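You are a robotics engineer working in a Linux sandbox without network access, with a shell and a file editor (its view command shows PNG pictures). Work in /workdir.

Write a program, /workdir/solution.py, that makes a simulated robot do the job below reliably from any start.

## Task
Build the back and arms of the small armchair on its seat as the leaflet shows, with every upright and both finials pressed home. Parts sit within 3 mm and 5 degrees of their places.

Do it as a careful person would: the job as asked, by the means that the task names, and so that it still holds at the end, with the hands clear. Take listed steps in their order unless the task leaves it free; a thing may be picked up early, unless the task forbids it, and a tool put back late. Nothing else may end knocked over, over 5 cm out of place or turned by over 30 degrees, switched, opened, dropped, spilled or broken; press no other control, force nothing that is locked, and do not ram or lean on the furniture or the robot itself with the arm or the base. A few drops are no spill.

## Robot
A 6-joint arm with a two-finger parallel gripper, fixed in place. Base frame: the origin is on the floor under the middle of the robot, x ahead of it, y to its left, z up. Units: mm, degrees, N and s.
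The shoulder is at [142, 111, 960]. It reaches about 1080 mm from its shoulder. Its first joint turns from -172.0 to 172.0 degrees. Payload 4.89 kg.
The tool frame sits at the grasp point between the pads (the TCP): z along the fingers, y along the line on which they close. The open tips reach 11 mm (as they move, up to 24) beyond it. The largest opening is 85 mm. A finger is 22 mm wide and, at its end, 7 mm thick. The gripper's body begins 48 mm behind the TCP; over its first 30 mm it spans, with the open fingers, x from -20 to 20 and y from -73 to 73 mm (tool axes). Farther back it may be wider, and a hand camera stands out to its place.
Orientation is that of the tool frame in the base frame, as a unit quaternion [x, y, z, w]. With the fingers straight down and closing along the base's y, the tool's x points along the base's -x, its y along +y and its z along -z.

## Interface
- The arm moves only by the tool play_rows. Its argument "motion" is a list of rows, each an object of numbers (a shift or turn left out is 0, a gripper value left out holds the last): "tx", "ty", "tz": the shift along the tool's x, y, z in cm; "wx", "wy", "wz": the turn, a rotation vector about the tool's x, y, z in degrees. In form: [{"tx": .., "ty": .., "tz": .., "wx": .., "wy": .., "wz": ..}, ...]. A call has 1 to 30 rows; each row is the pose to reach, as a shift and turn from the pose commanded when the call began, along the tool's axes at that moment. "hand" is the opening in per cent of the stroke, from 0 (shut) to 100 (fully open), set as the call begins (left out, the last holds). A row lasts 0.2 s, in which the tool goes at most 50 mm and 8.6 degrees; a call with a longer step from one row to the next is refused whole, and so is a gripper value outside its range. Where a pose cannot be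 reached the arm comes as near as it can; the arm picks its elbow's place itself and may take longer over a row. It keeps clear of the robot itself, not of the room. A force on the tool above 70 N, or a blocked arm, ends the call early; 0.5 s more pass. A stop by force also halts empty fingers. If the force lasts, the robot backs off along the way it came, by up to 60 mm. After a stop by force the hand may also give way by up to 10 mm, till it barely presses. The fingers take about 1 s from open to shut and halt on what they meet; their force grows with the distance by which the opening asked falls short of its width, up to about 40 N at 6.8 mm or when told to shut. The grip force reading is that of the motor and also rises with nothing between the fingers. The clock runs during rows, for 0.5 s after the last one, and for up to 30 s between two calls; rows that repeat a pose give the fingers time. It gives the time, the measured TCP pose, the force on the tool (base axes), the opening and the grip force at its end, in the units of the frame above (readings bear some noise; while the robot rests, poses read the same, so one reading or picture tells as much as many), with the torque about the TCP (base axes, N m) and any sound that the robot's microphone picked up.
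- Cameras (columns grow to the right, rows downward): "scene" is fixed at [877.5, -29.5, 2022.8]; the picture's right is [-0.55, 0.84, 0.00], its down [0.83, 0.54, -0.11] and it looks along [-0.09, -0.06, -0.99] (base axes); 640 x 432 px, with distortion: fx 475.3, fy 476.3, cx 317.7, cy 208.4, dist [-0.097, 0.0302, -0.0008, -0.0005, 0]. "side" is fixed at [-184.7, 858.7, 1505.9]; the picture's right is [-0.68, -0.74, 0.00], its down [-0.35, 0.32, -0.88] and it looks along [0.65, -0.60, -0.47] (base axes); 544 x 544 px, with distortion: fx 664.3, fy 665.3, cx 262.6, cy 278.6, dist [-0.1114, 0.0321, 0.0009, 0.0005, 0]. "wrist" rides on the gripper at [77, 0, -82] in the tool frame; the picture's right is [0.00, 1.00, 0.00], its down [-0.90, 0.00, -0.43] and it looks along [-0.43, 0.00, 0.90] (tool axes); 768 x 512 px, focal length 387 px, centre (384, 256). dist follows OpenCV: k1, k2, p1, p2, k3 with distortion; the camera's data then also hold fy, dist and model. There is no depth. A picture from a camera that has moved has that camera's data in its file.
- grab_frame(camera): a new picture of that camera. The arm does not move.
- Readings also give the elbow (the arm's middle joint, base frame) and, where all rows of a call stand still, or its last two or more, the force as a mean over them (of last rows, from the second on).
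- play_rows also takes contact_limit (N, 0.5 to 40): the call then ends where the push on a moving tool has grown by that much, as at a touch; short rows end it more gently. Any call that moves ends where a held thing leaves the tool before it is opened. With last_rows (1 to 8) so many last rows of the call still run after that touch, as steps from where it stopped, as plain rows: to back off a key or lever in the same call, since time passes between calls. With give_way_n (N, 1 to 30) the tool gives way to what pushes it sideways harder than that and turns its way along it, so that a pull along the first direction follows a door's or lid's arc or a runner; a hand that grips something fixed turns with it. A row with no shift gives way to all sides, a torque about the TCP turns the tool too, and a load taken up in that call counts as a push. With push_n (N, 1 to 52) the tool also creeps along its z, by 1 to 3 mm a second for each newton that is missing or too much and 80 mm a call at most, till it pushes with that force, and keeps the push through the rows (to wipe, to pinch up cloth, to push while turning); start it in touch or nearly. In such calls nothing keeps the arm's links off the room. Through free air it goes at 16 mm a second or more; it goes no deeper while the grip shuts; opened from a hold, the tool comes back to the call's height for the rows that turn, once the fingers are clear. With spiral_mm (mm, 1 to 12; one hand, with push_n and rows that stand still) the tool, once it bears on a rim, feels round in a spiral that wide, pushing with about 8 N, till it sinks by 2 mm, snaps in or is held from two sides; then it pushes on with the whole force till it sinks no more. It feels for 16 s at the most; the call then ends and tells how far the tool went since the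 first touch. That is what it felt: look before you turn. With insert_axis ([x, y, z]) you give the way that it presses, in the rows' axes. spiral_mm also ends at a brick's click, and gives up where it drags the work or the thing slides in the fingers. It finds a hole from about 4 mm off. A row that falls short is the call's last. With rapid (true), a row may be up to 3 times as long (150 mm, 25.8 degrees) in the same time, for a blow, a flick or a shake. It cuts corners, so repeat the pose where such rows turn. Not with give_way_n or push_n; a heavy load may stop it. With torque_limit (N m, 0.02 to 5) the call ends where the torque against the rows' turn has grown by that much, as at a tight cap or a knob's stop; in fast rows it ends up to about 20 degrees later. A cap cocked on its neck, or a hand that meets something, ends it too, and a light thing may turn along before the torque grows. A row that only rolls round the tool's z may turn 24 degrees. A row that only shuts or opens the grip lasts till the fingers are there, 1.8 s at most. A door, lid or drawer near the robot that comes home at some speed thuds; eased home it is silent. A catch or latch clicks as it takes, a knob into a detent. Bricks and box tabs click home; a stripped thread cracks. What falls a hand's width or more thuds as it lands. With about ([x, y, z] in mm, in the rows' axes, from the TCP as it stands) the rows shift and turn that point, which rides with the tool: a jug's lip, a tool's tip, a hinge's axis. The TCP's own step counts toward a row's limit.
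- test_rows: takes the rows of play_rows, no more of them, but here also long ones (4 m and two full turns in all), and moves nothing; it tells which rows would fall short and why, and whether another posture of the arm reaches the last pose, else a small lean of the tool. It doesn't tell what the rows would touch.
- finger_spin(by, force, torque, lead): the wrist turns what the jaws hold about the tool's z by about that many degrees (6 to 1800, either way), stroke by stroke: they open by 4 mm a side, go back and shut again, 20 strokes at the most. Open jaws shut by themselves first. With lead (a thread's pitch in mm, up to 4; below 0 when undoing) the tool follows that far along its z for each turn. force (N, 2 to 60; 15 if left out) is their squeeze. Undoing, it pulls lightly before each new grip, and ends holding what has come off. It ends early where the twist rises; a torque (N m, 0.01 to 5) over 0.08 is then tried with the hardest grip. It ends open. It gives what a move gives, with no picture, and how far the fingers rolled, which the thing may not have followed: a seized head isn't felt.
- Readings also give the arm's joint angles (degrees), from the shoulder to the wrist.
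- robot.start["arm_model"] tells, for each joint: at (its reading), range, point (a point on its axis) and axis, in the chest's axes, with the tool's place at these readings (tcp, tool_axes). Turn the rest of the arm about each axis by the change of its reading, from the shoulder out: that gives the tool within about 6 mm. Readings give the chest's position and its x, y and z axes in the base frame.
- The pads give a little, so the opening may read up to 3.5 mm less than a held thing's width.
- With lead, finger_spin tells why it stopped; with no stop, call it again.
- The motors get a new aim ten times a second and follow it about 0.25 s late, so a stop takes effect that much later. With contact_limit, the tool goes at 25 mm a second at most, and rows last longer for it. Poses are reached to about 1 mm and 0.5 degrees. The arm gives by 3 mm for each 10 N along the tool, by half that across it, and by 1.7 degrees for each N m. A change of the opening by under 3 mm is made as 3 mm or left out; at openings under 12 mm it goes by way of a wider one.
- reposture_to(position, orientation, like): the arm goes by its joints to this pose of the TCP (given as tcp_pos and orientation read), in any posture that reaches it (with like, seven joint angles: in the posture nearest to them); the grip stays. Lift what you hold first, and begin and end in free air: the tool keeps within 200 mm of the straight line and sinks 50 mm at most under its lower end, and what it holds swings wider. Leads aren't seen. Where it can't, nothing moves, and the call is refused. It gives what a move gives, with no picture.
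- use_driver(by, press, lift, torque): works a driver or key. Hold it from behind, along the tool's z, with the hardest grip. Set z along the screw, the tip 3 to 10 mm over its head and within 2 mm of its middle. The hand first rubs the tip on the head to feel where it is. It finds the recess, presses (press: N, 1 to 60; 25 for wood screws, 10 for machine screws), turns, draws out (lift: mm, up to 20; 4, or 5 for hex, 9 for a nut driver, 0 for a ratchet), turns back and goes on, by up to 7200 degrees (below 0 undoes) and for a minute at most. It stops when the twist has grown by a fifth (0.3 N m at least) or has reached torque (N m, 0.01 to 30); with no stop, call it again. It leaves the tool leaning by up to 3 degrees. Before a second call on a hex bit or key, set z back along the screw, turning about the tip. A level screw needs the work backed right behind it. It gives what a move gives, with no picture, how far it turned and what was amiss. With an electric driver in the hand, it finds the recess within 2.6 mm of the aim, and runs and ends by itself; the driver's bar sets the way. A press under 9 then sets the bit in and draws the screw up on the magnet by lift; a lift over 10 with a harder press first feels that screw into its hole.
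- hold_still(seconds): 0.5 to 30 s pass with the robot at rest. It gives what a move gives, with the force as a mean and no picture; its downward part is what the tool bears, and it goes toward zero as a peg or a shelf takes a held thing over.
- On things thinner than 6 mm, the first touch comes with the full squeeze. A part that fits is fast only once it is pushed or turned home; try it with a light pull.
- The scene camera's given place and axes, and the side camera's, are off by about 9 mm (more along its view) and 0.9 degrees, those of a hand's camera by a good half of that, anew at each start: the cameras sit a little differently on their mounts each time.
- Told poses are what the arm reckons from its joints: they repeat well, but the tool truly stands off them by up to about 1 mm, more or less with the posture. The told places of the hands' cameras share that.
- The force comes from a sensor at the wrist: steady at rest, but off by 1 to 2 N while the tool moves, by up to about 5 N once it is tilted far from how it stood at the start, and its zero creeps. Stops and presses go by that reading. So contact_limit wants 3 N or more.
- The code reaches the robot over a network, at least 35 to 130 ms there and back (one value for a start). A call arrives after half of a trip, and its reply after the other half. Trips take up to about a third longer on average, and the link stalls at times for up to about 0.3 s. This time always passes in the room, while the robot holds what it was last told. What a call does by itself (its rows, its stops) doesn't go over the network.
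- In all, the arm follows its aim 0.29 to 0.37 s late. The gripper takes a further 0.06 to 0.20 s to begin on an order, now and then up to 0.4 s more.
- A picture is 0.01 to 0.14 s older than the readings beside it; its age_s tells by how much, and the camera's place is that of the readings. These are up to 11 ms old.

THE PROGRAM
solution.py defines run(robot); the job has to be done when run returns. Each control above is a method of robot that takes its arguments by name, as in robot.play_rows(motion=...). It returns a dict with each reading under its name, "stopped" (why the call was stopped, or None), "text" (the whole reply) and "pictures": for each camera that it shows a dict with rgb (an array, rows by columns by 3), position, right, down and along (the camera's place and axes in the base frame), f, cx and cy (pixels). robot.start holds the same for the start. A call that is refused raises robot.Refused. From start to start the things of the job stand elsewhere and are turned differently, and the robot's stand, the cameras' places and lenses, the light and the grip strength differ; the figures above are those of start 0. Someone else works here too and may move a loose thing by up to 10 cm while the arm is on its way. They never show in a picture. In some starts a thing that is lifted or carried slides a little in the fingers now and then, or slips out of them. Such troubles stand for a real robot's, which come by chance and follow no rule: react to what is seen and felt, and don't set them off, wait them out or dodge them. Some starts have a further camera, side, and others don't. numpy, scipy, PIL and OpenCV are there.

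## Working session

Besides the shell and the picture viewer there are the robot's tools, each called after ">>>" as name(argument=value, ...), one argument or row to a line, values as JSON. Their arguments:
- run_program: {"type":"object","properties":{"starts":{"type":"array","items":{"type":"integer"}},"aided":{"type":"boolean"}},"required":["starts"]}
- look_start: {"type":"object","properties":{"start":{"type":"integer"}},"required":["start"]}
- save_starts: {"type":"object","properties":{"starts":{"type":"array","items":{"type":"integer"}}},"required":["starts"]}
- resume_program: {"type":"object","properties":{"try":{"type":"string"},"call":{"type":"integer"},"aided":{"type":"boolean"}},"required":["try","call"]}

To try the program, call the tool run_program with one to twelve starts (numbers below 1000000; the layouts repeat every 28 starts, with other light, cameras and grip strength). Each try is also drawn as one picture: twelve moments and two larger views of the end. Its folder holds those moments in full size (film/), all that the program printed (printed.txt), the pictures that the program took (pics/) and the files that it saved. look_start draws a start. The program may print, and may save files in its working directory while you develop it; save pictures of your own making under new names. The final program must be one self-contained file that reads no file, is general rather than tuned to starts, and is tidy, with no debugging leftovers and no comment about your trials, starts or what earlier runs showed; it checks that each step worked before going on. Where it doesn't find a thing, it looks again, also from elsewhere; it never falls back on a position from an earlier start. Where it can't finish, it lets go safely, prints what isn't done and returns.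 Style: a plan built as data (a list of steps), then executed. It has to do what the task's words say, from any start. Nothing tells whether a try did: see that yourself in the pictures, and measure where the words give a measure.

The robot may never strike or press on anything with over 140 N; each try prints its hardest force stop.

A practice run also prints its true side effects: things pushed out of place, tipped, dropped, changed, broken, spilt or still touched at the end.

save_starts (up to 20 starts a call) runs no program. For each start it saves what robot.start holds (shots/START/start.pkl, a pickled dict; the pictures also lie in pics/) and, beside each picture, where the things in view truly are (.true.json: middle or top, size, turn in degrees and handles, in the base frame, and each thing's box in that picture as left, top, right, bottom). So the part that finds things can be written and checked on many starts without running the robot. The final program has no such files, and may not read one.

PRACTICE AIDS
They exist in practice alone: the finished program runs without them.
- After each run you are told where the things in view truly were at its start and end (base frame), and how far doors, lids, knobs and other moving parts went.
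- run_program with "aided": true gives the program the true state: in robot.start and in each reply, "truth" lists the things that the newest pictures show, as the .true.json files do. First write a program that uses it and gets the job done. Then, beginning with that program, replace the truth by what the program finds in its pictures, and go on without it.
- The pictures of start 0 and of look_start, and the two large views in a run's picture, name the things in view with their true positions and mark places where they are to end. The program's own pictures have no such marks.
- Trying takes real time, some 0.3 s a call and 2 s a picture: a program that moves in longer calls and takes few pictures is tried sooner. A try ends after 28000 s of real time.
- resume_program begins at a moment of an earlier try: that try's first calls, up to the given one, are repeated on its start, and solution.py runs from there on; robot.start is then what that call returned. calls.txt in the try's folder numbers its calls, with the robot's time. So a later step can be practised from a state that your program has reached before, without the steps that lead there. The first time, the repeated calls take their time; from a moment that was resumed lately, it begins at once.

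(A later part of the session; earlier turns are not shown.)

```bash
cd /workdir; awk '/the work place/,/development only/' runs/013_start5/solution.py
```

```text
# ---------------------------------------------------------------- the work place

PARKING = [tool_pose((250, y, 1130), np.sign(y) * 60, 0) for y in (-450, 450)]
APPROACH = 75


@dataclass(frozen=True, eq=False)
class Grip:
    """A tool pose in a part's frame, the part's width there, and how little it is liked."""
    pose: np.ndarray
    width: float
    cost: float

    @property
    def opening(self):
        return self.width + 12


def tip_grip(point, yaw, lean, width, cost):
    """A grip with the lowest corner of the finger tips at the point's height."""
    tips = tool_pose(point + 11 * abs(np.sin(np.radians(lean))) * UP, yaw, lean)
    return Grip(backed(tips, tip_reach(width)), width, cost)


def grips(shape, makeshift=False):
    """Ways to hold a part, best first; makeshift ones only serve to bring it nearer."""
    if shape is CHAIR_ARM:
        choices = (product(range(-170, 0, 25), (0, 180), range(-45, 46, 15)) if makeshift
                   else product((-125, -105, -145), (0,), (-15, 0, 10, 20, 30)))
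        found = [tip_grip(np.array([x, 0, 3]), yaw, lean, 33 - x * 0.045, abs(x + (90 if makeshift else 125)) / 15
                          + abs(lean) / 15) for x, yaw, lean in choices]
    elif shape is CREST_RAIL:
        found = [tip_grip(np.array([bow(y), y, 12]), side + np.degrees(y / 277), lean, 20.5, abs(y) / 20 + abs(lean) / 15)
                 for y, side, lean in product(range(-90, 91, 15), (-90, 90), range(-45, 46, 15))]
    elif shape is FINIAL:
        found = [tip_grip(np.array([9 * np.sin(np.radians(lean)), 0, 3]), 0, lean, 26, abs(lean - 30) / 5)
                 for lean in (30, 20, 40)]
    else:
        found = [Grip(backed(tool_pose(shape.held_at * UP, 0, 45), 8), 2 * shape.radius(shape.held_at), 0)]
    return sorted(found, key=lambda grip: grip.cost)


def working_poses(tool, lift):
    """The poses that the hand passes as it comes in along its fingers and leaves upward."""
    return [tool, raised(tool, lift)] + [backed(tool, APPROACH * share) for share in (1 / 3, 2 / 3, 1)]


class Workshop:
    """The robot and what it knows of the table."""

    def __init__(self, robot):
        self.robot, self.hand = robot, Hand(robot)
        self.mount = np.eye(4)
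        self.table = TABLE_HEIGHT
        self.scene_error = np.eye(4)
        self.survey = None
        self.chair = Thing(SEAT, np.eye(4))
        self.racks = [stocked_rack(shape) for shape in STOCK]
        self.leaflet = Thing(LEAFLET, np.eye(4))
        self.boards = []

    def relief(self, *ignored):
        standing = [self.chair, *self.racks, self.leaflet, *self.boards]
        things = [thing for base in standing for thing in (base, *base.load)]
        return Relief(self.table, [thing for thing in things if thing not in ignored])

    def travel(self, goal):
        points = np.vstack([hand_points(self.hand.gap)] + [moved(part.pose, part.shape.points) for part in self.hand.load])
        for corner in route(self.hand.place, goal, self.relief(), points)[1:]:
            self.hand.glide(frame(*corner) @ FINGERS_DOWN)

    def look(self, last_row=FINGER_ROW):
        view = View(self.robot.grab_frame(camera="wrist")["pictures"]["wrist"], last_row)
        view.pose = view.told @ self.mount
        return view

    def look_at(self, target, yaw, lean, distance):
        """A picture from the free pose nearest to the wanted one."""
        relief, points = self.relief(), hand_points(self.hand.gap)
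        changes = sorted(product((0, -20, 20, -45, 45), (0, 10, -10, 20, -20, 30), (0, 40, 80, 140)),
                         key=lambda change: abs(change[0]) / 2 + abs(change[1]) + change[2] / 4)
        for turn, tilt, farther in changes:
            pose = viewing_pose(target, yaw + turn, lean + tilt, distance + farther)
            if relief.allows(pose, points, 30):
                self.travel(pose)
                return self.look()
        raise Trouble("there is no free place to look from")

    def take_survey(self):
        """Finds all that stands on the table with the fixed camera."""
        survey = self.survey = Survey(View(self.robot.grab_frame(camera="scene")["pictures"]["scene"]))
        for thing in (self.chair, *self.racks):
            pose, share = survey.find(thing.shape, thing.pieces())
            if share < 0.6:
                raise Trouble(f"the {thing.shape.name} isn't to be seen")
            survey.discount(thing.pieces(), pose)
            thing.pose = pose
        self.leaflet.pose, _ = survey.find(LEAFLET, image=survey.paper)
        self.boards = []
        for shape in (CHAIR_ARM, CHAIR_ARM, CREST_RAIL):
            pose, share = survey.find(shape)
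            if share > 0.35:
                survey.discount(shape.pieces, pose)
                self.boards.append(Thing(shape, pose))

    def prepare(self):
        """Surveys the table, then calibrates the wrist camera on the seat."""
        start = self.hand.place
        self.hand.glide(raised(start, max(0, 1130 - start[2, 3])))
        self.hand.glide(tool_pose((430, 0, 1130), 0, 0))
        self.hand.glide(PARKING[0])
        self.take_survey()
        rough = self.chair.pose
        middle = np.array([-70, 0, SEAT.height])
        heading = coordinates(rough)[3]
        views = [self.look_at(moved(rough, middle), heading, 10, 330)]
        seat = match_holes(views[0], rough[:3, 3], self.table)
        if seat is None:
            raise Trouble("the seat's holes aren't to be seen")
        self.scene_error = frame(*(seat - rough)[:2, 3])
        for thing in (*self.racks, self.leaflet, *self.boards):
            thing.pose = self.scene_error @ thing.pose
        self.chair.pose = seat
        for turn, lean, distance in ((75, 5, 290), (0, 0, 290), (-75, 5, 290), (-30, 35, 260), (10, 45, 230)):
            views.append(self.look_at(moved(seat, middle), heading + turn, lean, distance))
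        for _ in range(2):
            self.mount, seat, error = calibrate(views, seat)
        if error > 0.6:
            raise Trouble("the wrist camera can't be calibrated")
        self.chair.pose, self.table = seat, seat[2, 3]

    def locate(self, thing):
        """Finds a rack or a board exactly, near where it is thought to be."""
        shape = thing.shape
        for turn, lean in ((0, 25), (0, 25), (-35, 15), (35, 15)):
            centre = moved(thing.pose, shape.centre)
            view = self.look_at(centre, bearing(centre) + turn, lean, 370)
            chart = Chart.around(centre, 330, 2.0, self.table)
            wood = chart.lay_out(view, view.woodness())
            for other in (self.chair, *self.racks):
                if other is not thing:
                    wood *= 1 - chart.shadow(other.pieces(), other.pose, view.eye)
            pieces = [piece - shape.centre * [1, 1, 0] for piece in shape.pieces]
            yaw = coordinates(thing.pose)[3]
            _, _, pose = match_shape(chart, wood, pieces, yaw + np.arange(-15, 16, 3), view.eye, centre, 45)
            fits = [fit_contour([view], shape, pose @ frame(yaw=flip) @ frame(*-shape.centre[:2]), [6, 6, 0, 0, 0, 3], 8)
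                    for flip in ((0,) if shape in STOCK else (0, 180))]
            pose, share = max(fits, key=lambda fit: fit[1])
            if share > 0.3:
                thing.pose = pose
            if share > 0.55 and norm(moved(pose, shape.centre) - centre) < 35:
                return
        raise Trouble(f"the {shape.name} isn't where it was seen")

    # ------------------------------------------------------------ choosing a grip

    @staticmethod
    def roomiest(relief, place, grip, lift, spins=False):
        """The part's pose, spun about its axis if it may be, and the room that leaves the hand."""
        points = hand_points(grip.opening)
        turns = range(-75, 76, 5) if spins else (0,)
        facing = frame(*place[:3, 3], bearing(place[:3, 3])) if spins else place
        leeway, _, turn = max((relief.leeway(working_poses(facing @ frame(yaw=turn) @ grip.pose, lift), points),
                               -abs(turn), turn) for turn in turns)
        return facing @ frame(yaw=turn), leeway

    def choose_grip(self, part, source, target, lift, makeshift=False):
        """A grip that works at both places and the part's poses there, or None."""
        relief, spins = self.relief(part), isinstance(part.shape, Turning)
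        best, best_cost = None, np.inf
        for grip in grips(part.shape, makeshift):
            if grip.cost - 2 < best_cost:
                start, room = self.roomiest(relief, source, grip, 45, spins)
                end, more_room = self.roomiest(relief, target, grip, lift, spins) if room else (None, 0)
                cost = grip.cost - min(room, more_room) / 6
                if more_room and cost < best_cost:
                    best, best_cost = (grip, start, end), cost
        return best

    def free_spots(self, board):
        """Poses on the bare table that a board could be put down at, the nearest first."""
        relief, chart = self.relief(board), self.survey.chart
        inside = cv2.erode(self.survey.top, np.ones((15, 15), np.uint8))
        here = moved(board.pose, board.shape.centre)
        spots = sorted(product(range(520, 1000, 40), range(-640, 640, 40)), key=lambda spot: norm(spot - here[:2]))
        for (x, y), turn in product(spots, (0, 30, -30, 60, -60, 90, -90)):
            pose = frame(x, y, self.table, bearing((x, y)) + turn) @ frame(*-board.shape.centre[:2])
            rim = moved(pose, board.shape.points)
            cells = (moved(inverse(self.scene_error), rim)[:, :2] - chart.corner) / chart.cell
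            if map_coordinates(inside, cells.T[::-1], order=0).all() and relief.room(rim, 36) > -1:
                yield pose

    def plan_detour(self, board, home, lift):
        """A makeshift grip and a spot from which the board can be taken properly, or None."""
        if self.choose_grip(board, board.pose, board.pose, 45, True):
            for spot in self.free_spots(board):
                if self.choose_grip(board, spot, home, lift):
                    if plan := self.choose_grip(board, board.pose, spot, 45, True):
                        return plan
        return None

    # ------------------------------------------------------------ taking and letting go

    def take(self, part, grip, pose):
        """Comes in along the fingers, shuts them on a part and lifts it."""
        hand, tool = self.hand, pose @ grip.pose
        hand.set_gap(grip.opening)
        self.travel(backed(tool, APPROACH))
        view = self.look()
        if part.carrier:
            fit_contour([view], part.carrier.shape, part.carrier.pose, [2, 2, 0, 0, 0, 1], 5)
            fit_contour([view], part.shape, pose, [2, 3, 0, 0, 0, 0], 8, False,
                        usable=lambda points: moved(pose, points)[:, 2] > self.table + 38)
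        else:
            pose, _ = fit_contour([view], part.shape, pose, [2, 2, 0, 0, 0, 1], 8)
            tool = pose @ grip.pose
        hand.settle(tool)
        hand.set_gap(0)
        if abs(hand.gap - grip.width) > 5:
            hand.set_gap(grip.opening)
            hand.glide(backed(tool, APPROACH))
            raise Trouble(f"the fingers missed the {part.shape.name}")
        if part in self.boards:
            self.boards.remove(part)
        slack = difference(hand.place, tool)
        part.put(frame(slack[0], 0, slack[2]) @ inverse(grip.pose), hand)
        if not hand.shift(45 * UP, 3, limit=6):
            raise Trouble(f"the {part.shape.name} doesn't come free")

    def let_go(self, part, grip, pose, carrier):
        part.put(pose, carrier)
        self.hand.set_gap(grip.opening)
        self.hand.glide(backed(self.hand.place, APPROACH), 20)

    def see_in_hand(self, part, view, spread, pivot, usable=None):
        pose, share = fit_contour([view], part.shape, part.place, spread, 12, False, pivot, usable)
        part.pose = inverse(self.hand.place) @ pose
        return share

    def press_home(self, free_force):
        """Pushes down ever harder until the joint snaps."""
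        for _ in range(12):
            if "snap" in self.hand.heard or (self.hand.force - free_force)[2] > 36:
                break
            self.hand.shift(-3 * UP, 1)
        self.hand.relax(free_force)
        return "snap" in self.hand.heard

    # ------------------------------------------------------------ the steps

    def next_in_rack(self, shape):
        parts = [part for rack in self.racks for part in rack.load if part.shape is shape]
        return min(parts, key=lambda part: norm(part.place[:2, 3] - BASE_AXIS[:2]))

    def plant(self, step):
        """Takes an upright from its rack and presses it into its hole in the seat."""
        shape, hand = step.shape, self.hand
        pin = self.next_in_rack(shape)
        self.locate(pin.carrier)
        grip, source, home = self.choose_grip(pin, pin.place, self.chair.place @ step.place, 30)
        self.take(pin, grip, source)
        self.travel(raised(home, HOLE_DEPTH + 14) @ grip.pose)
        view = self.look()
        self.see_in_hand(pin, view, [0.7, 1, 3, 0.5, 0.7, 0], frame(z=shape.held_at))
        mouth = moved(home, HOLE_DEPTH * UP)
        pixel = hole_centre(view, view.brightness(), mouth, shape.radius(8) + 1)
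        aim = home.copy()
        if pixel is not None:
            aim[:2, 3] = view.on_level(pixel, mouth[2])[:2]
        hand.settle(raised(aim, HOLE_DEPTH + 5) @ inverse(pin.pose))
        free_force, hand.heard = hand.force, ""
        hand.shift(-(HOLE_DEPTH + 7) * UP, 1.5, limit=9)
        if pin.place[2, 3] > mouth[2] - 4:
            raise Trouble(f"the {shape.name} missed its hole")
        if not self.press_home(free_force):
            raise Trouble(f"the {shape.name} didn't snap home")
        self.let_go(pin, grip, step.place, self.chair)

    def thread(self, step):
        """Threads a board over the posts and lowers it onto the uprights."""
        shape, hand = step.shape, self.hand
        home = self.chair.place @ step.place
        lift = POST_TOP + 10 - step.place[2, 3]
        board = min((board for board in self.boards if board.shape is shape),
                    key=lambda board: norm(moved(board.pose, shape.centre) - home[:3, 3]))
        self.locate(board)
        plan = self.choose_grip(board, board.pose, home, lift)
        if plan is None:
            grip, source, spot = self.plan_detour(board, home, lift)
            self.take(board, grip, source)
            self.travel(raised(spot, 15) @ grip.pose)
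            hand.shift(-20 * UP, 1.5, limit=4)
            self.let_go(board, grip, board.place, None)
            self.boards.append(board)
            self.locate(board)
            plan = self.choose_grip(board, board.pose, home, lift)
        grip, source, _ = plan
        self.take(board, grip, source)
        self.travel(raised(home, lift) @ grip.pose)
        view = self.look()
        self.see_in_hand(board, view, [3, 0.5, 2, 0.3, 1.5, 0.3] if shape is CHAIR_ARM else [0.5, 3, 2, 1.5, 0.3, 0.5],
                         frame(*grip.pose[:3, 3]))
        hand.settle(raised(home, lift - 4) @ inverse(board.pose))
        free_force, hand.heard = hand.force, ""
        for _ in range(12):
            left = board.place[2, 3] - home[2, 3]
            if not hand.shift(-min(left + 6, 25) * UP, 2, limit=9):
                break
        self.press_home(free_force)
        self.let_go(board, grip, step.place, self.chair)

    def cap(self, step):
        """Presses a finial onto a post."""
        hand = self.hand
        finial = self.next_in_rack(step.shape)
        self.locate(finial.carrier)
        grip, source, home = self.choose_grip(finial, finial.place, self.chair.place @ step.place, 25)
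        self.take(finial, grip, source)
        self.travel(raised(home, 25) @ grip.pose)
        view = self.look(None)
        fit_contour([view], FINIAL, finial.place, [1, 1, 1, 0, 0, 0], 8, False)
        hand.settle(raised(home, 17) @ inverse(finial.pose))
        free_force, hand.heard = hand.force, ""
        hand.shift(-20 * UP, 1.5, limit=9)
        if not self.press_home(free_force):
            raise Trouble("the finial didn't snap home")
        self.let_go(finial, grip, step.place, self.chair)


# ---------------------------------------------------------------- the plan

@dataclass(frozen=True)
class Step:
    action: object
    shape: object
    place: np.ndarray


PLAN = [
    *(Step(Workshop.plant, LONG_SPINDLE, frame(bow(y), y, FOOT)) for y in sorted(SPINDLE_ROW, key=abs)),
    *(Step(Workshop.plant, BACK_POST, frame(0, y, FOOT)) for y in SIDES),
    *(Step(Workshop.plant, SHORT_SPINDLE, frame(-83, y, FOOT)) for y in SIDES),
    *(Step(Workshop.plant, ARM_STUMP, frame(-166, y, FOOT)) for y in SIDES),
    *(Step(Workshop.thread, CHAIR_ARM, frame(0, y, ARM_LEVEL)) for y in SIDES),
    Step(Workshop.thread, CREST_RAIL, frame(z=RAIL_LEVEL)),
    *(Step(Workshop.cap, FINIAL, frame(0, y, RAIL_LEVEL + CREST_RAIL.height)) for y in SIDES),
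]


def run(robot):
    shop = Workshop(robot)
    try:
        shop.prepare()
        for step in PLAN:
            step.action(shop, step)
    except Trouble as trouble:
        print("Not done:", trouble)


# ================================================================ development only
```

```bash
cd /workdir; cat dev/tail.py; cat dev/mock.py; cat dev/t_survey.py; cat dev/show.py; cat dev/resume.sh; cat dev/x_drag.py; nproc; free -g
```

```text
# ================================================================ development only
import pickle as _pk, time as _tm, traceback as _tb, inspect as _ins
np.set_printoptions(suppress=True, linewidth=220, precision=1)
_LOG, _S = [], {"truth": None, "n": 0, "calls": 0}


def _say(*a):
    print(f"[{_S['calls']}]", *a)


class _Spy:
    def __init__(self, robot):
        self.r, self.start = robot, robot.start
        self.Refused = robot.Refused

    def __getattr__(self, name):
        def call(**k):
            out = getattr(self.r, name)(**k)
            _S["calls"] += 1
            if out.get("truth") is not None:
                _S["truth"] = out["truth"]
            if name == "play_rows":
                opts = {a: b for a, b in k.items() if a != "motion"}
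                who = [f.function for f in _ins.stack()[2:6] if f.function in ("shift", "relax", "set_gap", "press_home", "feel")]
                if who or out["stopped"] or out.get("heard") or "reach" in out["text"]:
                    _say("  ", *who[-1:], opts or "", np.array(out["tcp_pos"]), "F", np.array(out.get("mean force", out["contact_force"])), "M", out["moment"], "gap", out["finger_gap"],
                         (out["stopped"] or "").replace("the force on the tool changed by as much as was asked; the commanded pose now lies on the row's line, as far along as the tool got", "touch"), out.get("heard", ""), out["text"][:150] if "reach" in out["text"] else "")
            return out
        return call


def _true(name, near):
    t = _S["truth"]
    t = t["things"] if isinstance(t, dict) else t or []
    t = [x for x in t if name in x["name"]]
    if not t:
        return ""
    x = min(t, key=lambda x: norm(np.array(x["centre"]) - near))
    return f"true-fit {np.array(x['centre']) - near} yaw {x['yaw']} tilt {x['tilt']}"


_fit = fit_contour


def fit_contour(views, shape, pose, spread, span, on_green=True, pivot=np.eye(4), usable=None):
    out, share = _fit(views, shape, pose, spread, span, on_green, pivot, usable)
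    who = _ins.stack()[1].function
    mid = np.r_[(shape.points.max(0) + shape.points.min(0))[:2] / 2, shape.height / 2]
    _say(f"fit#{len(_LOG)}", who, shape.name, "moved", difference(pose, out), f"share {share:.2f} yaw {coordinates(out)[3]:.1f}", _true(shape.name, moved(out, mid)))
    v = views[0]
    _LOG.append(dict(who=who, shape=shape.name, pose=pose, out=out, share=share, told=v.told, cam=v.pose, f=v.focus, c=v.centre, size=v.size, truth=_S["truth"],
                     tool=_S["shop"].hand.place, jpg=cv2.imencode(".jpg", v.rgb.astype(np.uint8)[..., ::-1], [1, 97])[1]))
    return out, share


_cal = calibrate


def calibrate(views, seat):
    m, s, e = _cal(views, seat)
    _say("calibrated", difference(np.eye(4), m).round(2).tolist(), coordinates(s).round(2).tolist(), round(e, 2))
    return m, s, e


_hc = hole_centre


def hole_centre(view, light, guess, radius):
    p = _hc(view, light, guess, radius)
    if _ins.stack()[1].function != "calibrate":
        _say("hole", None if p is None else view.on_level(p, guess[2]) - guess)
    return p


_init = Workshop.__init__


def _init2(self, robot):
    _init(self, robot)
    _S["shop"] = self


Workshop.__init__ = _init2
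_tinit = Trouble.__init__


def _tinit2(self, *a):
    _tinit(self, *a)
    _say("TROUBLE", *a)


Trouble.__init__ = _tinit2
_run = run
_SHAPES = {s.name: s for s in (LONG_SPINDLE, BACK_POST, SHORT_SPINDLE, ARM_STUMP, FINIAL, CHAIR_ARM, CREST_RAIL, TALL_RACK, SHORT_RACK, SEAT, LEAFLET)}
_STATES, _RESUME = {}, None


def _dump(t):
    return (t.shape.name, t.pose.tolist(), [_dump(x) for x in t.load])


def _undump(d, carrier=None):
    t = Thing(_SHAPES[d[0]], np.eye(4))
    t.put(np.array(d[1]), carrier)
    for x in d[2]:
        _undump(x, t)
    return t


def _state(s):
    return dict(call=_S["calls"], mount=s.mount.tolist(), table=float(s.table), err=s.scene_error.tolist(), chair=_dump(s.chair), racks=[_dump(r) for r in s.racks],
                leaflet=_dump(s.leaflet), boards=[_dump(b) for b in s.boards], hull=cv2.convexHull(s.survey.chart.points[s.survey.top > 0][:, :2].astype(np.float32))[:, 0].tolist())


def _traced(k, step):
    def action(shop, st):
        _STATES[k] = _state(shop)
        _say(f"=== step {k} {st.shape.name}")
        return step.action(shop, st)
    return Step(action, step.shape, step.place)


PLAN[:] = [_traced(k, s) for k, s in enumerate(PLAN)]


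def _resume(k, d):
    del PLAN[:k]
    _S["calls"] = d["call"]

    def prepare(s):
        s.mount, s.table, s.scene_error = np.array(d["mount"]), d["table"], np.array(d["err"])
        s.chair, s.leaflet = _undump(d["chair"]), _undump(d["leaflet"])
        s.racks, s.boards = [_undump(x) for x in d["racks"]], [_undump(x) for x in d["boards"]]
        s.survey = Survey.__new__(Survey)
        s.survey.chart = Chart(TABLE_AREA, 4.0, TABLE_HEIGHT)
        s.survey.top = np.zeros(s.survey.chart.shape, np.float32)
        s.survey.chart.paint(s.survey.top, np.array(d["hull"]), 1)
    Workshop.prepare = prepare


def run(robot):
    t = _tm.time()
    try:
        _run(_Spy(robot))
    except Exception:
        print(_tb.format_exc())
    _pk.dump(_LOG, open("log.pkl", "wb"))
    _pk.dump(_STATES, open("states.pkl", "wb"))
    print(" " * 2100 + ".")
    print("calls", _S["calls"], "real", round(_tm.time() - t), "cpu", round(_tm.process_time()))
"""planning only, on the saved starts with true places"""
import pickle,json,time,sys,os
for n in ('p1_geometry','p2_vision','p3_motion','p4_job'): exec(open(f'dev/{n}.py').read())
np.set_printoptions(suppress=True,linewidth=200,precision=0)
def world(i):
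    d=pickle.load(open(f'shots/{i}/start.pkl','rb'))
    T=[]
    for cam in ('scene','side','wrist'):
        f=f'shots/{i}/pics/000_{cam}.true.json'
        if os.path.exists(f):
            for x in json.load(open(f))['things']:
                if not any(y['centre']==x['centre'] for y in T): T.append(x)
    class R: start=d
    s=Workshop(R); sv=s.survey=Survey(View(d['pictures']['scene']))
    by=lambda n:[x for x in T if x['name']==n]
    s.chair.pose,share=sv.find(SEAT); s.leaflet.pose,_=sv.find(LEAFLET,image=sv.paper)
    if share<0.55 or len(by('back post'))<2 or len(by('arm stump'))<2 or len(by('chair arm'))<2 or not by('curved crest rail'): return None
    for rack,n,off in ((s.racks[0],'back post',84),(s.racks[1],'arm stump',56)):
        c=np.mean([x['centre'] for x in by(n)],0); rack.pose=frame(c[0],c[1],740,by(n)[0]['yaw']+90)@frame(-off)
    p,_=sv.find(TALL_RACK,s.racks[0].pieces()) if 0 else (None,0)
    sv.discount(SEAT.pieces,s.chair.pose); p,sh=sv.find(TALL_RACK,s.racks[0].pieces()); sv.discount(s.racks[0].pieces(),p); p,sh=sv.find(SHORT_RACK,s.racks[1].pieces())
    if sh>0.8:
        s.scene_error=frame(*(s.racks[1].pose-p)[:2,3]); s.chair.pose=s.scene_error@s.chair.pose; s.leaflet.pose=s.scene_error@s.leaflet.pose
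    for x in by('chair arm'): s.boards.append(Thing(CHAIR_ARM,frame(*x['centre'][:2],740,x['yaw']+90)@frame(89.3)))
    x=by('curved crest rail')[0]; s.boards.append(Thing(CREST_RAIL,frame(*x['centre'][:2],740,x['yaw']+90)@frame(-8)))
    return s
def setpose(h,p,gap=None):
    h.reading=dict(tcp_pos=p[:3,3],orientation=Rotation.from_matrix(p[:3,:3]).as_quat(),finger_gap=h.gap if gap is None else gap,contact_force=[0,0,0])
Hand.glide=lambda h,g,step=0:setpose(h,g)
Workshop.look=lambda *a:None
def carry(s,part,grip,src,dst,lift,carrier,rel):
    h=s.hand; setpose(h,h.place,grip.opening); s.travel(backed(src@grip.pose,APPROACH))
    if part in s.boards: s.boards.remove(part)
    part.put(inverse(grip.pose),h); setpose(h,raised(src@grip.pose,45),grip.width); s.travel(raised(dst,lift)@grip.pose)
    part.put(rel,carrier); setpose(h,backed(dst@grip.pose,APPROACH),grip.opening)
if __name__=='__main__':
  for i in map(int,sys.argv[1:]):
    s=world(i)
    if s is None: print(i,'hidden'); continue
    t=time.time(); setpose(s.hand,PARKING[0]); out=[]
    for step in PLAN:
        try:
            home=s.chair.place@step.place; sh=step.shape
            if isinstance(sh,Turning):
                part=s.next_in_rack(sh); lift=30; c=moved(part.carrier.pose,part.carrier.shape.centre)
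            else:
                part=min((b for b in s.boards if b.shape is sh),key=lambda b:norm(moved(b.pose,sh.centre)-home[:3,3])); lift=POST_TOP+10-step.place[2,3]; c=moved(part.pose,sh.centre)
            s.look_at(c,bearing(c),25,370)
            plan=s.choose_grip(part,part.place,home,lift); tag=''
            if plan is None and not isinstance(sh,Turning):
                d=s.plan_detour(part,home,lift)
                if d is None: raise Trouble('no detour')
                carry(s,part,*d,15,None,d[2]); s.boards.append(part); tag=f'D{norm(moved(d[2],sh.centre)-c):.0f}:'
                plan=s.choose_grip(part,part.place,home,lift)
            if plan is None: raise Trouble('no grip')
            g,a,b=plan; r=s.relief(part); pts=hand_points(g.opening)
            co=coordinates(g.pose@FINGERS_DOWN)
            out.append(tag+f'{r.leeway(working_poses(a@g.pose,45),pts)}/{r.leeway(working_poses(b@g.pose,lift),pts)}'+(f'({co[0] if sh is CHAIR_ARM else co[1]:.0f},{co[3]:.0f},{co[4]:.0f})' if not isinstance(sh,Turning) else f'({co[4]:.0f})' if sh is FINIAL else ''))
            carry(s,part,g,a,b,lift,s.chair,step.place)
        except Trouble as e:
            out.append(f'<{sh.name}: {e}>')
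            if part in s.boards: s.boards.remove(part)
            part.put(step.place,s.chair); setpose(s.hand,PARKING[0])
    print(i,s.chair.pose[:2,3],*out,round(time.time()-t))
import pickle,json,time,sys
exec(open('dev/p1_geometry.py').read()+open('dev/p2_vision.py').read())
np.set_printoptions(suppress=True,linewidth=200)
tiles=[]
for i in map(int,sys.argv[1:]):
    d=pickle.load(open(f'shots/{i}/start.pkl','rb')); v=View(d['pictures']['scene'])
    t0=time.time(); s=Survey(v); img=np.array(d['pictures']['scene']['rgb']).copy(); out=[]
    def draw(pieces,pose,c):
        for p in pieces:
            cv2.polylines(img,[cv2.convexHull(v.project(moved(pose,p)).astype(np.int32))],True,c,1)
    for shape in (SEAT,TALL_RACK,SHORT_RACK,CREST_RAIL,CHAIR_ARM,CHAIR_ARM):
        pieces=stocked_rack(shape).pieces() if shape in STOCK else shape.pieces
        pose,share=s.find(shape,pieces); s.discount(pieces,pose); draw(shape.pieces,pose,(255,0,0)); out.append(f'{coordinates(pose)[3]:.0f}/{share:.2f}')
    pose,share=s.find(LEAFLET,image=s.paper); draw(LEAFLET.pieces,pose,(0,0,255)); out.append(f'{coordinates(pose)[3]:.0f}/{share:.2f}')
    cv2.polylines(img,[cv2.convexHull(v.project(s.chart.points[s.top>0]).astype(np.int32))],True,(255,255,0),1)
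    print(i,*out,round(time.time()-t0,1))
    cv2.putText(img,str(i),(5,25),0,0.9,(255,255,0),2)
    tiles.append(cv2.resize(img,(480,324),interpolation=cv2.INTER_AREA))
while len(tiles)%4: tiles.append(tiles[0]*0)
cv2.imwrite('pics/survey.png',np.vstack([np.hstack(tiles[k:k+4]) for k in range(0,len(tiles),4)])[...,::-1])
"""show.py RUN i j k ... : overlays of logged fits"""
import pickle,sys
exec(open('dev/p1_geometry.py').read()+open('dev/p2_vision.py').read()+open('dev/p3_motion.py').read())
SH={s.name:s for s in (LONG_SPINDLE,BACK_POST,SHORT_SPINDLE,ARM_STUMP,FINIAL,CHAIR_ARM,CREST_RAIL,TALL_RACK,SHORT_RACK,SEAT)}
def load(run):
    import glob
    return pickle.load(open(glob.glob(f'runs/{run}*/log.pkl')[0],'rb'))
def view_of(e):
    v=View.__new__(View); v.told=e['told']; v.pose=e['cam']; v.focus=e['f']; v.centre=e['c']; v.size=e['size']; v.distortion=np.zeros(5)
    v.rgb=cv2.imdecode(e['jpg'],1)[...,::-1].astype(np.float32); return v
def tile(e,crop=None,zoom=1,poses=None):
    v=view_of(e); img=v.rgb.astype(np.uint8)
    x0,y0,x1,y1=crop or (84,0,684,400)
    img=cv2.resize(img[y0:y1,x0:x1],None,fx=zoom,fy=zoom,interpolation=cv2.INTER_CUBIC)
    for pose,c in poses or ((e['pose'],(0,0,255)),(e['out'],(255,0,0))):
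        pts,_=SH[e['shape']].silhouette(moved(inverse(pose),v.eye))
        for p in (v.project(moved(pose,pts))-[x0,y0]+0.5)*zoom-0.5:
            if abs(p).max()<5000: cv2.circle(img,tuple(np.round(p*16).astype(int)),12,c,-1,cv2.LINE_AA,4)
    return img
def sheet(tiles,n=3,name='pics/show.png'):
    tiles=list(tiles); n=min(n,len(tiles))
    while len(tiles)%n: tiles.append(tiles[0]*0)
    cv2.imwrite(name,np.vstack([np.hstack(tiles[k:k+n]) for k in range(0,len(tiles),n)])[...,::-1])
if __name__=='__main__':
    L=load(sys.argv[1]); a=sys.argv[2:]; crop=None; zoom=1
    if a[0].startswith('c'): *crop,zoom=map(int,a[0][1:].split(',')); a=a[1:]
    sheet([tile(L[int(i)],crop,zoom) for i in a],3 if not crop else max(1,1800//((crop[2]-crop[0])*zoom)))
#!/bin/bash
# resume.sh RUN STEP [extras]
cd /workdir
python - $1 $2 <<'P'
import sys,glob,pickle
f=glob.glob(f'runs/{sys.argv[1]}*/states.pkl')[0]; k=int(sys.argv[2]); d=pickle.load(open(f,'rb'))[k]
open('dev/res.py','w').write(f'\n_resume({k}, {d!r})\n'); print(f, 'call', d['call'])
P
shift; shift
dev/build.sh tail res "$@"
def _run(robot):
    s = Workshop(robot); s.prepare(); h = s.hand
    b = max((b for b in s.boards if b.shape is CHAIR_ARM), key=lambda b: norm(moved(b.pose, b.shape.centre)[:2] - BASE_AXIS[:2]))
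    s.locate(b)
    c = moved(b.pose, b.shape.centre); yaw = bearing(c); d = frame(yaw=yaw)[:3, 0]
    h.set_gap(50)
    g = tip_grip(np.r_[c[:2] - 8 * d[:2], s.table + 18], yaw, 45, 50, 0).pose @ frame()
    g = frame(*(7.8 * d)) @ g
    print("slack", posture(g)[:4], s.relief(b).leeway([g], hand_points(50)))
    s.travel(raised(g, 20))
    f0 = h.force
    h.shift(-30 * UP, 1.5, limit=4)
    h.shift(-3 * UP, 1)
    for k in range(4):
        h.shift(-12 * d, 3)
    s.look()
    h.shift(40 * UP, 10)
    s.locate(b)
2
               total        used        free      shared  buff/cache   available
Mem:               3           0           3           0           0           3
Swap:              0           0           0
```

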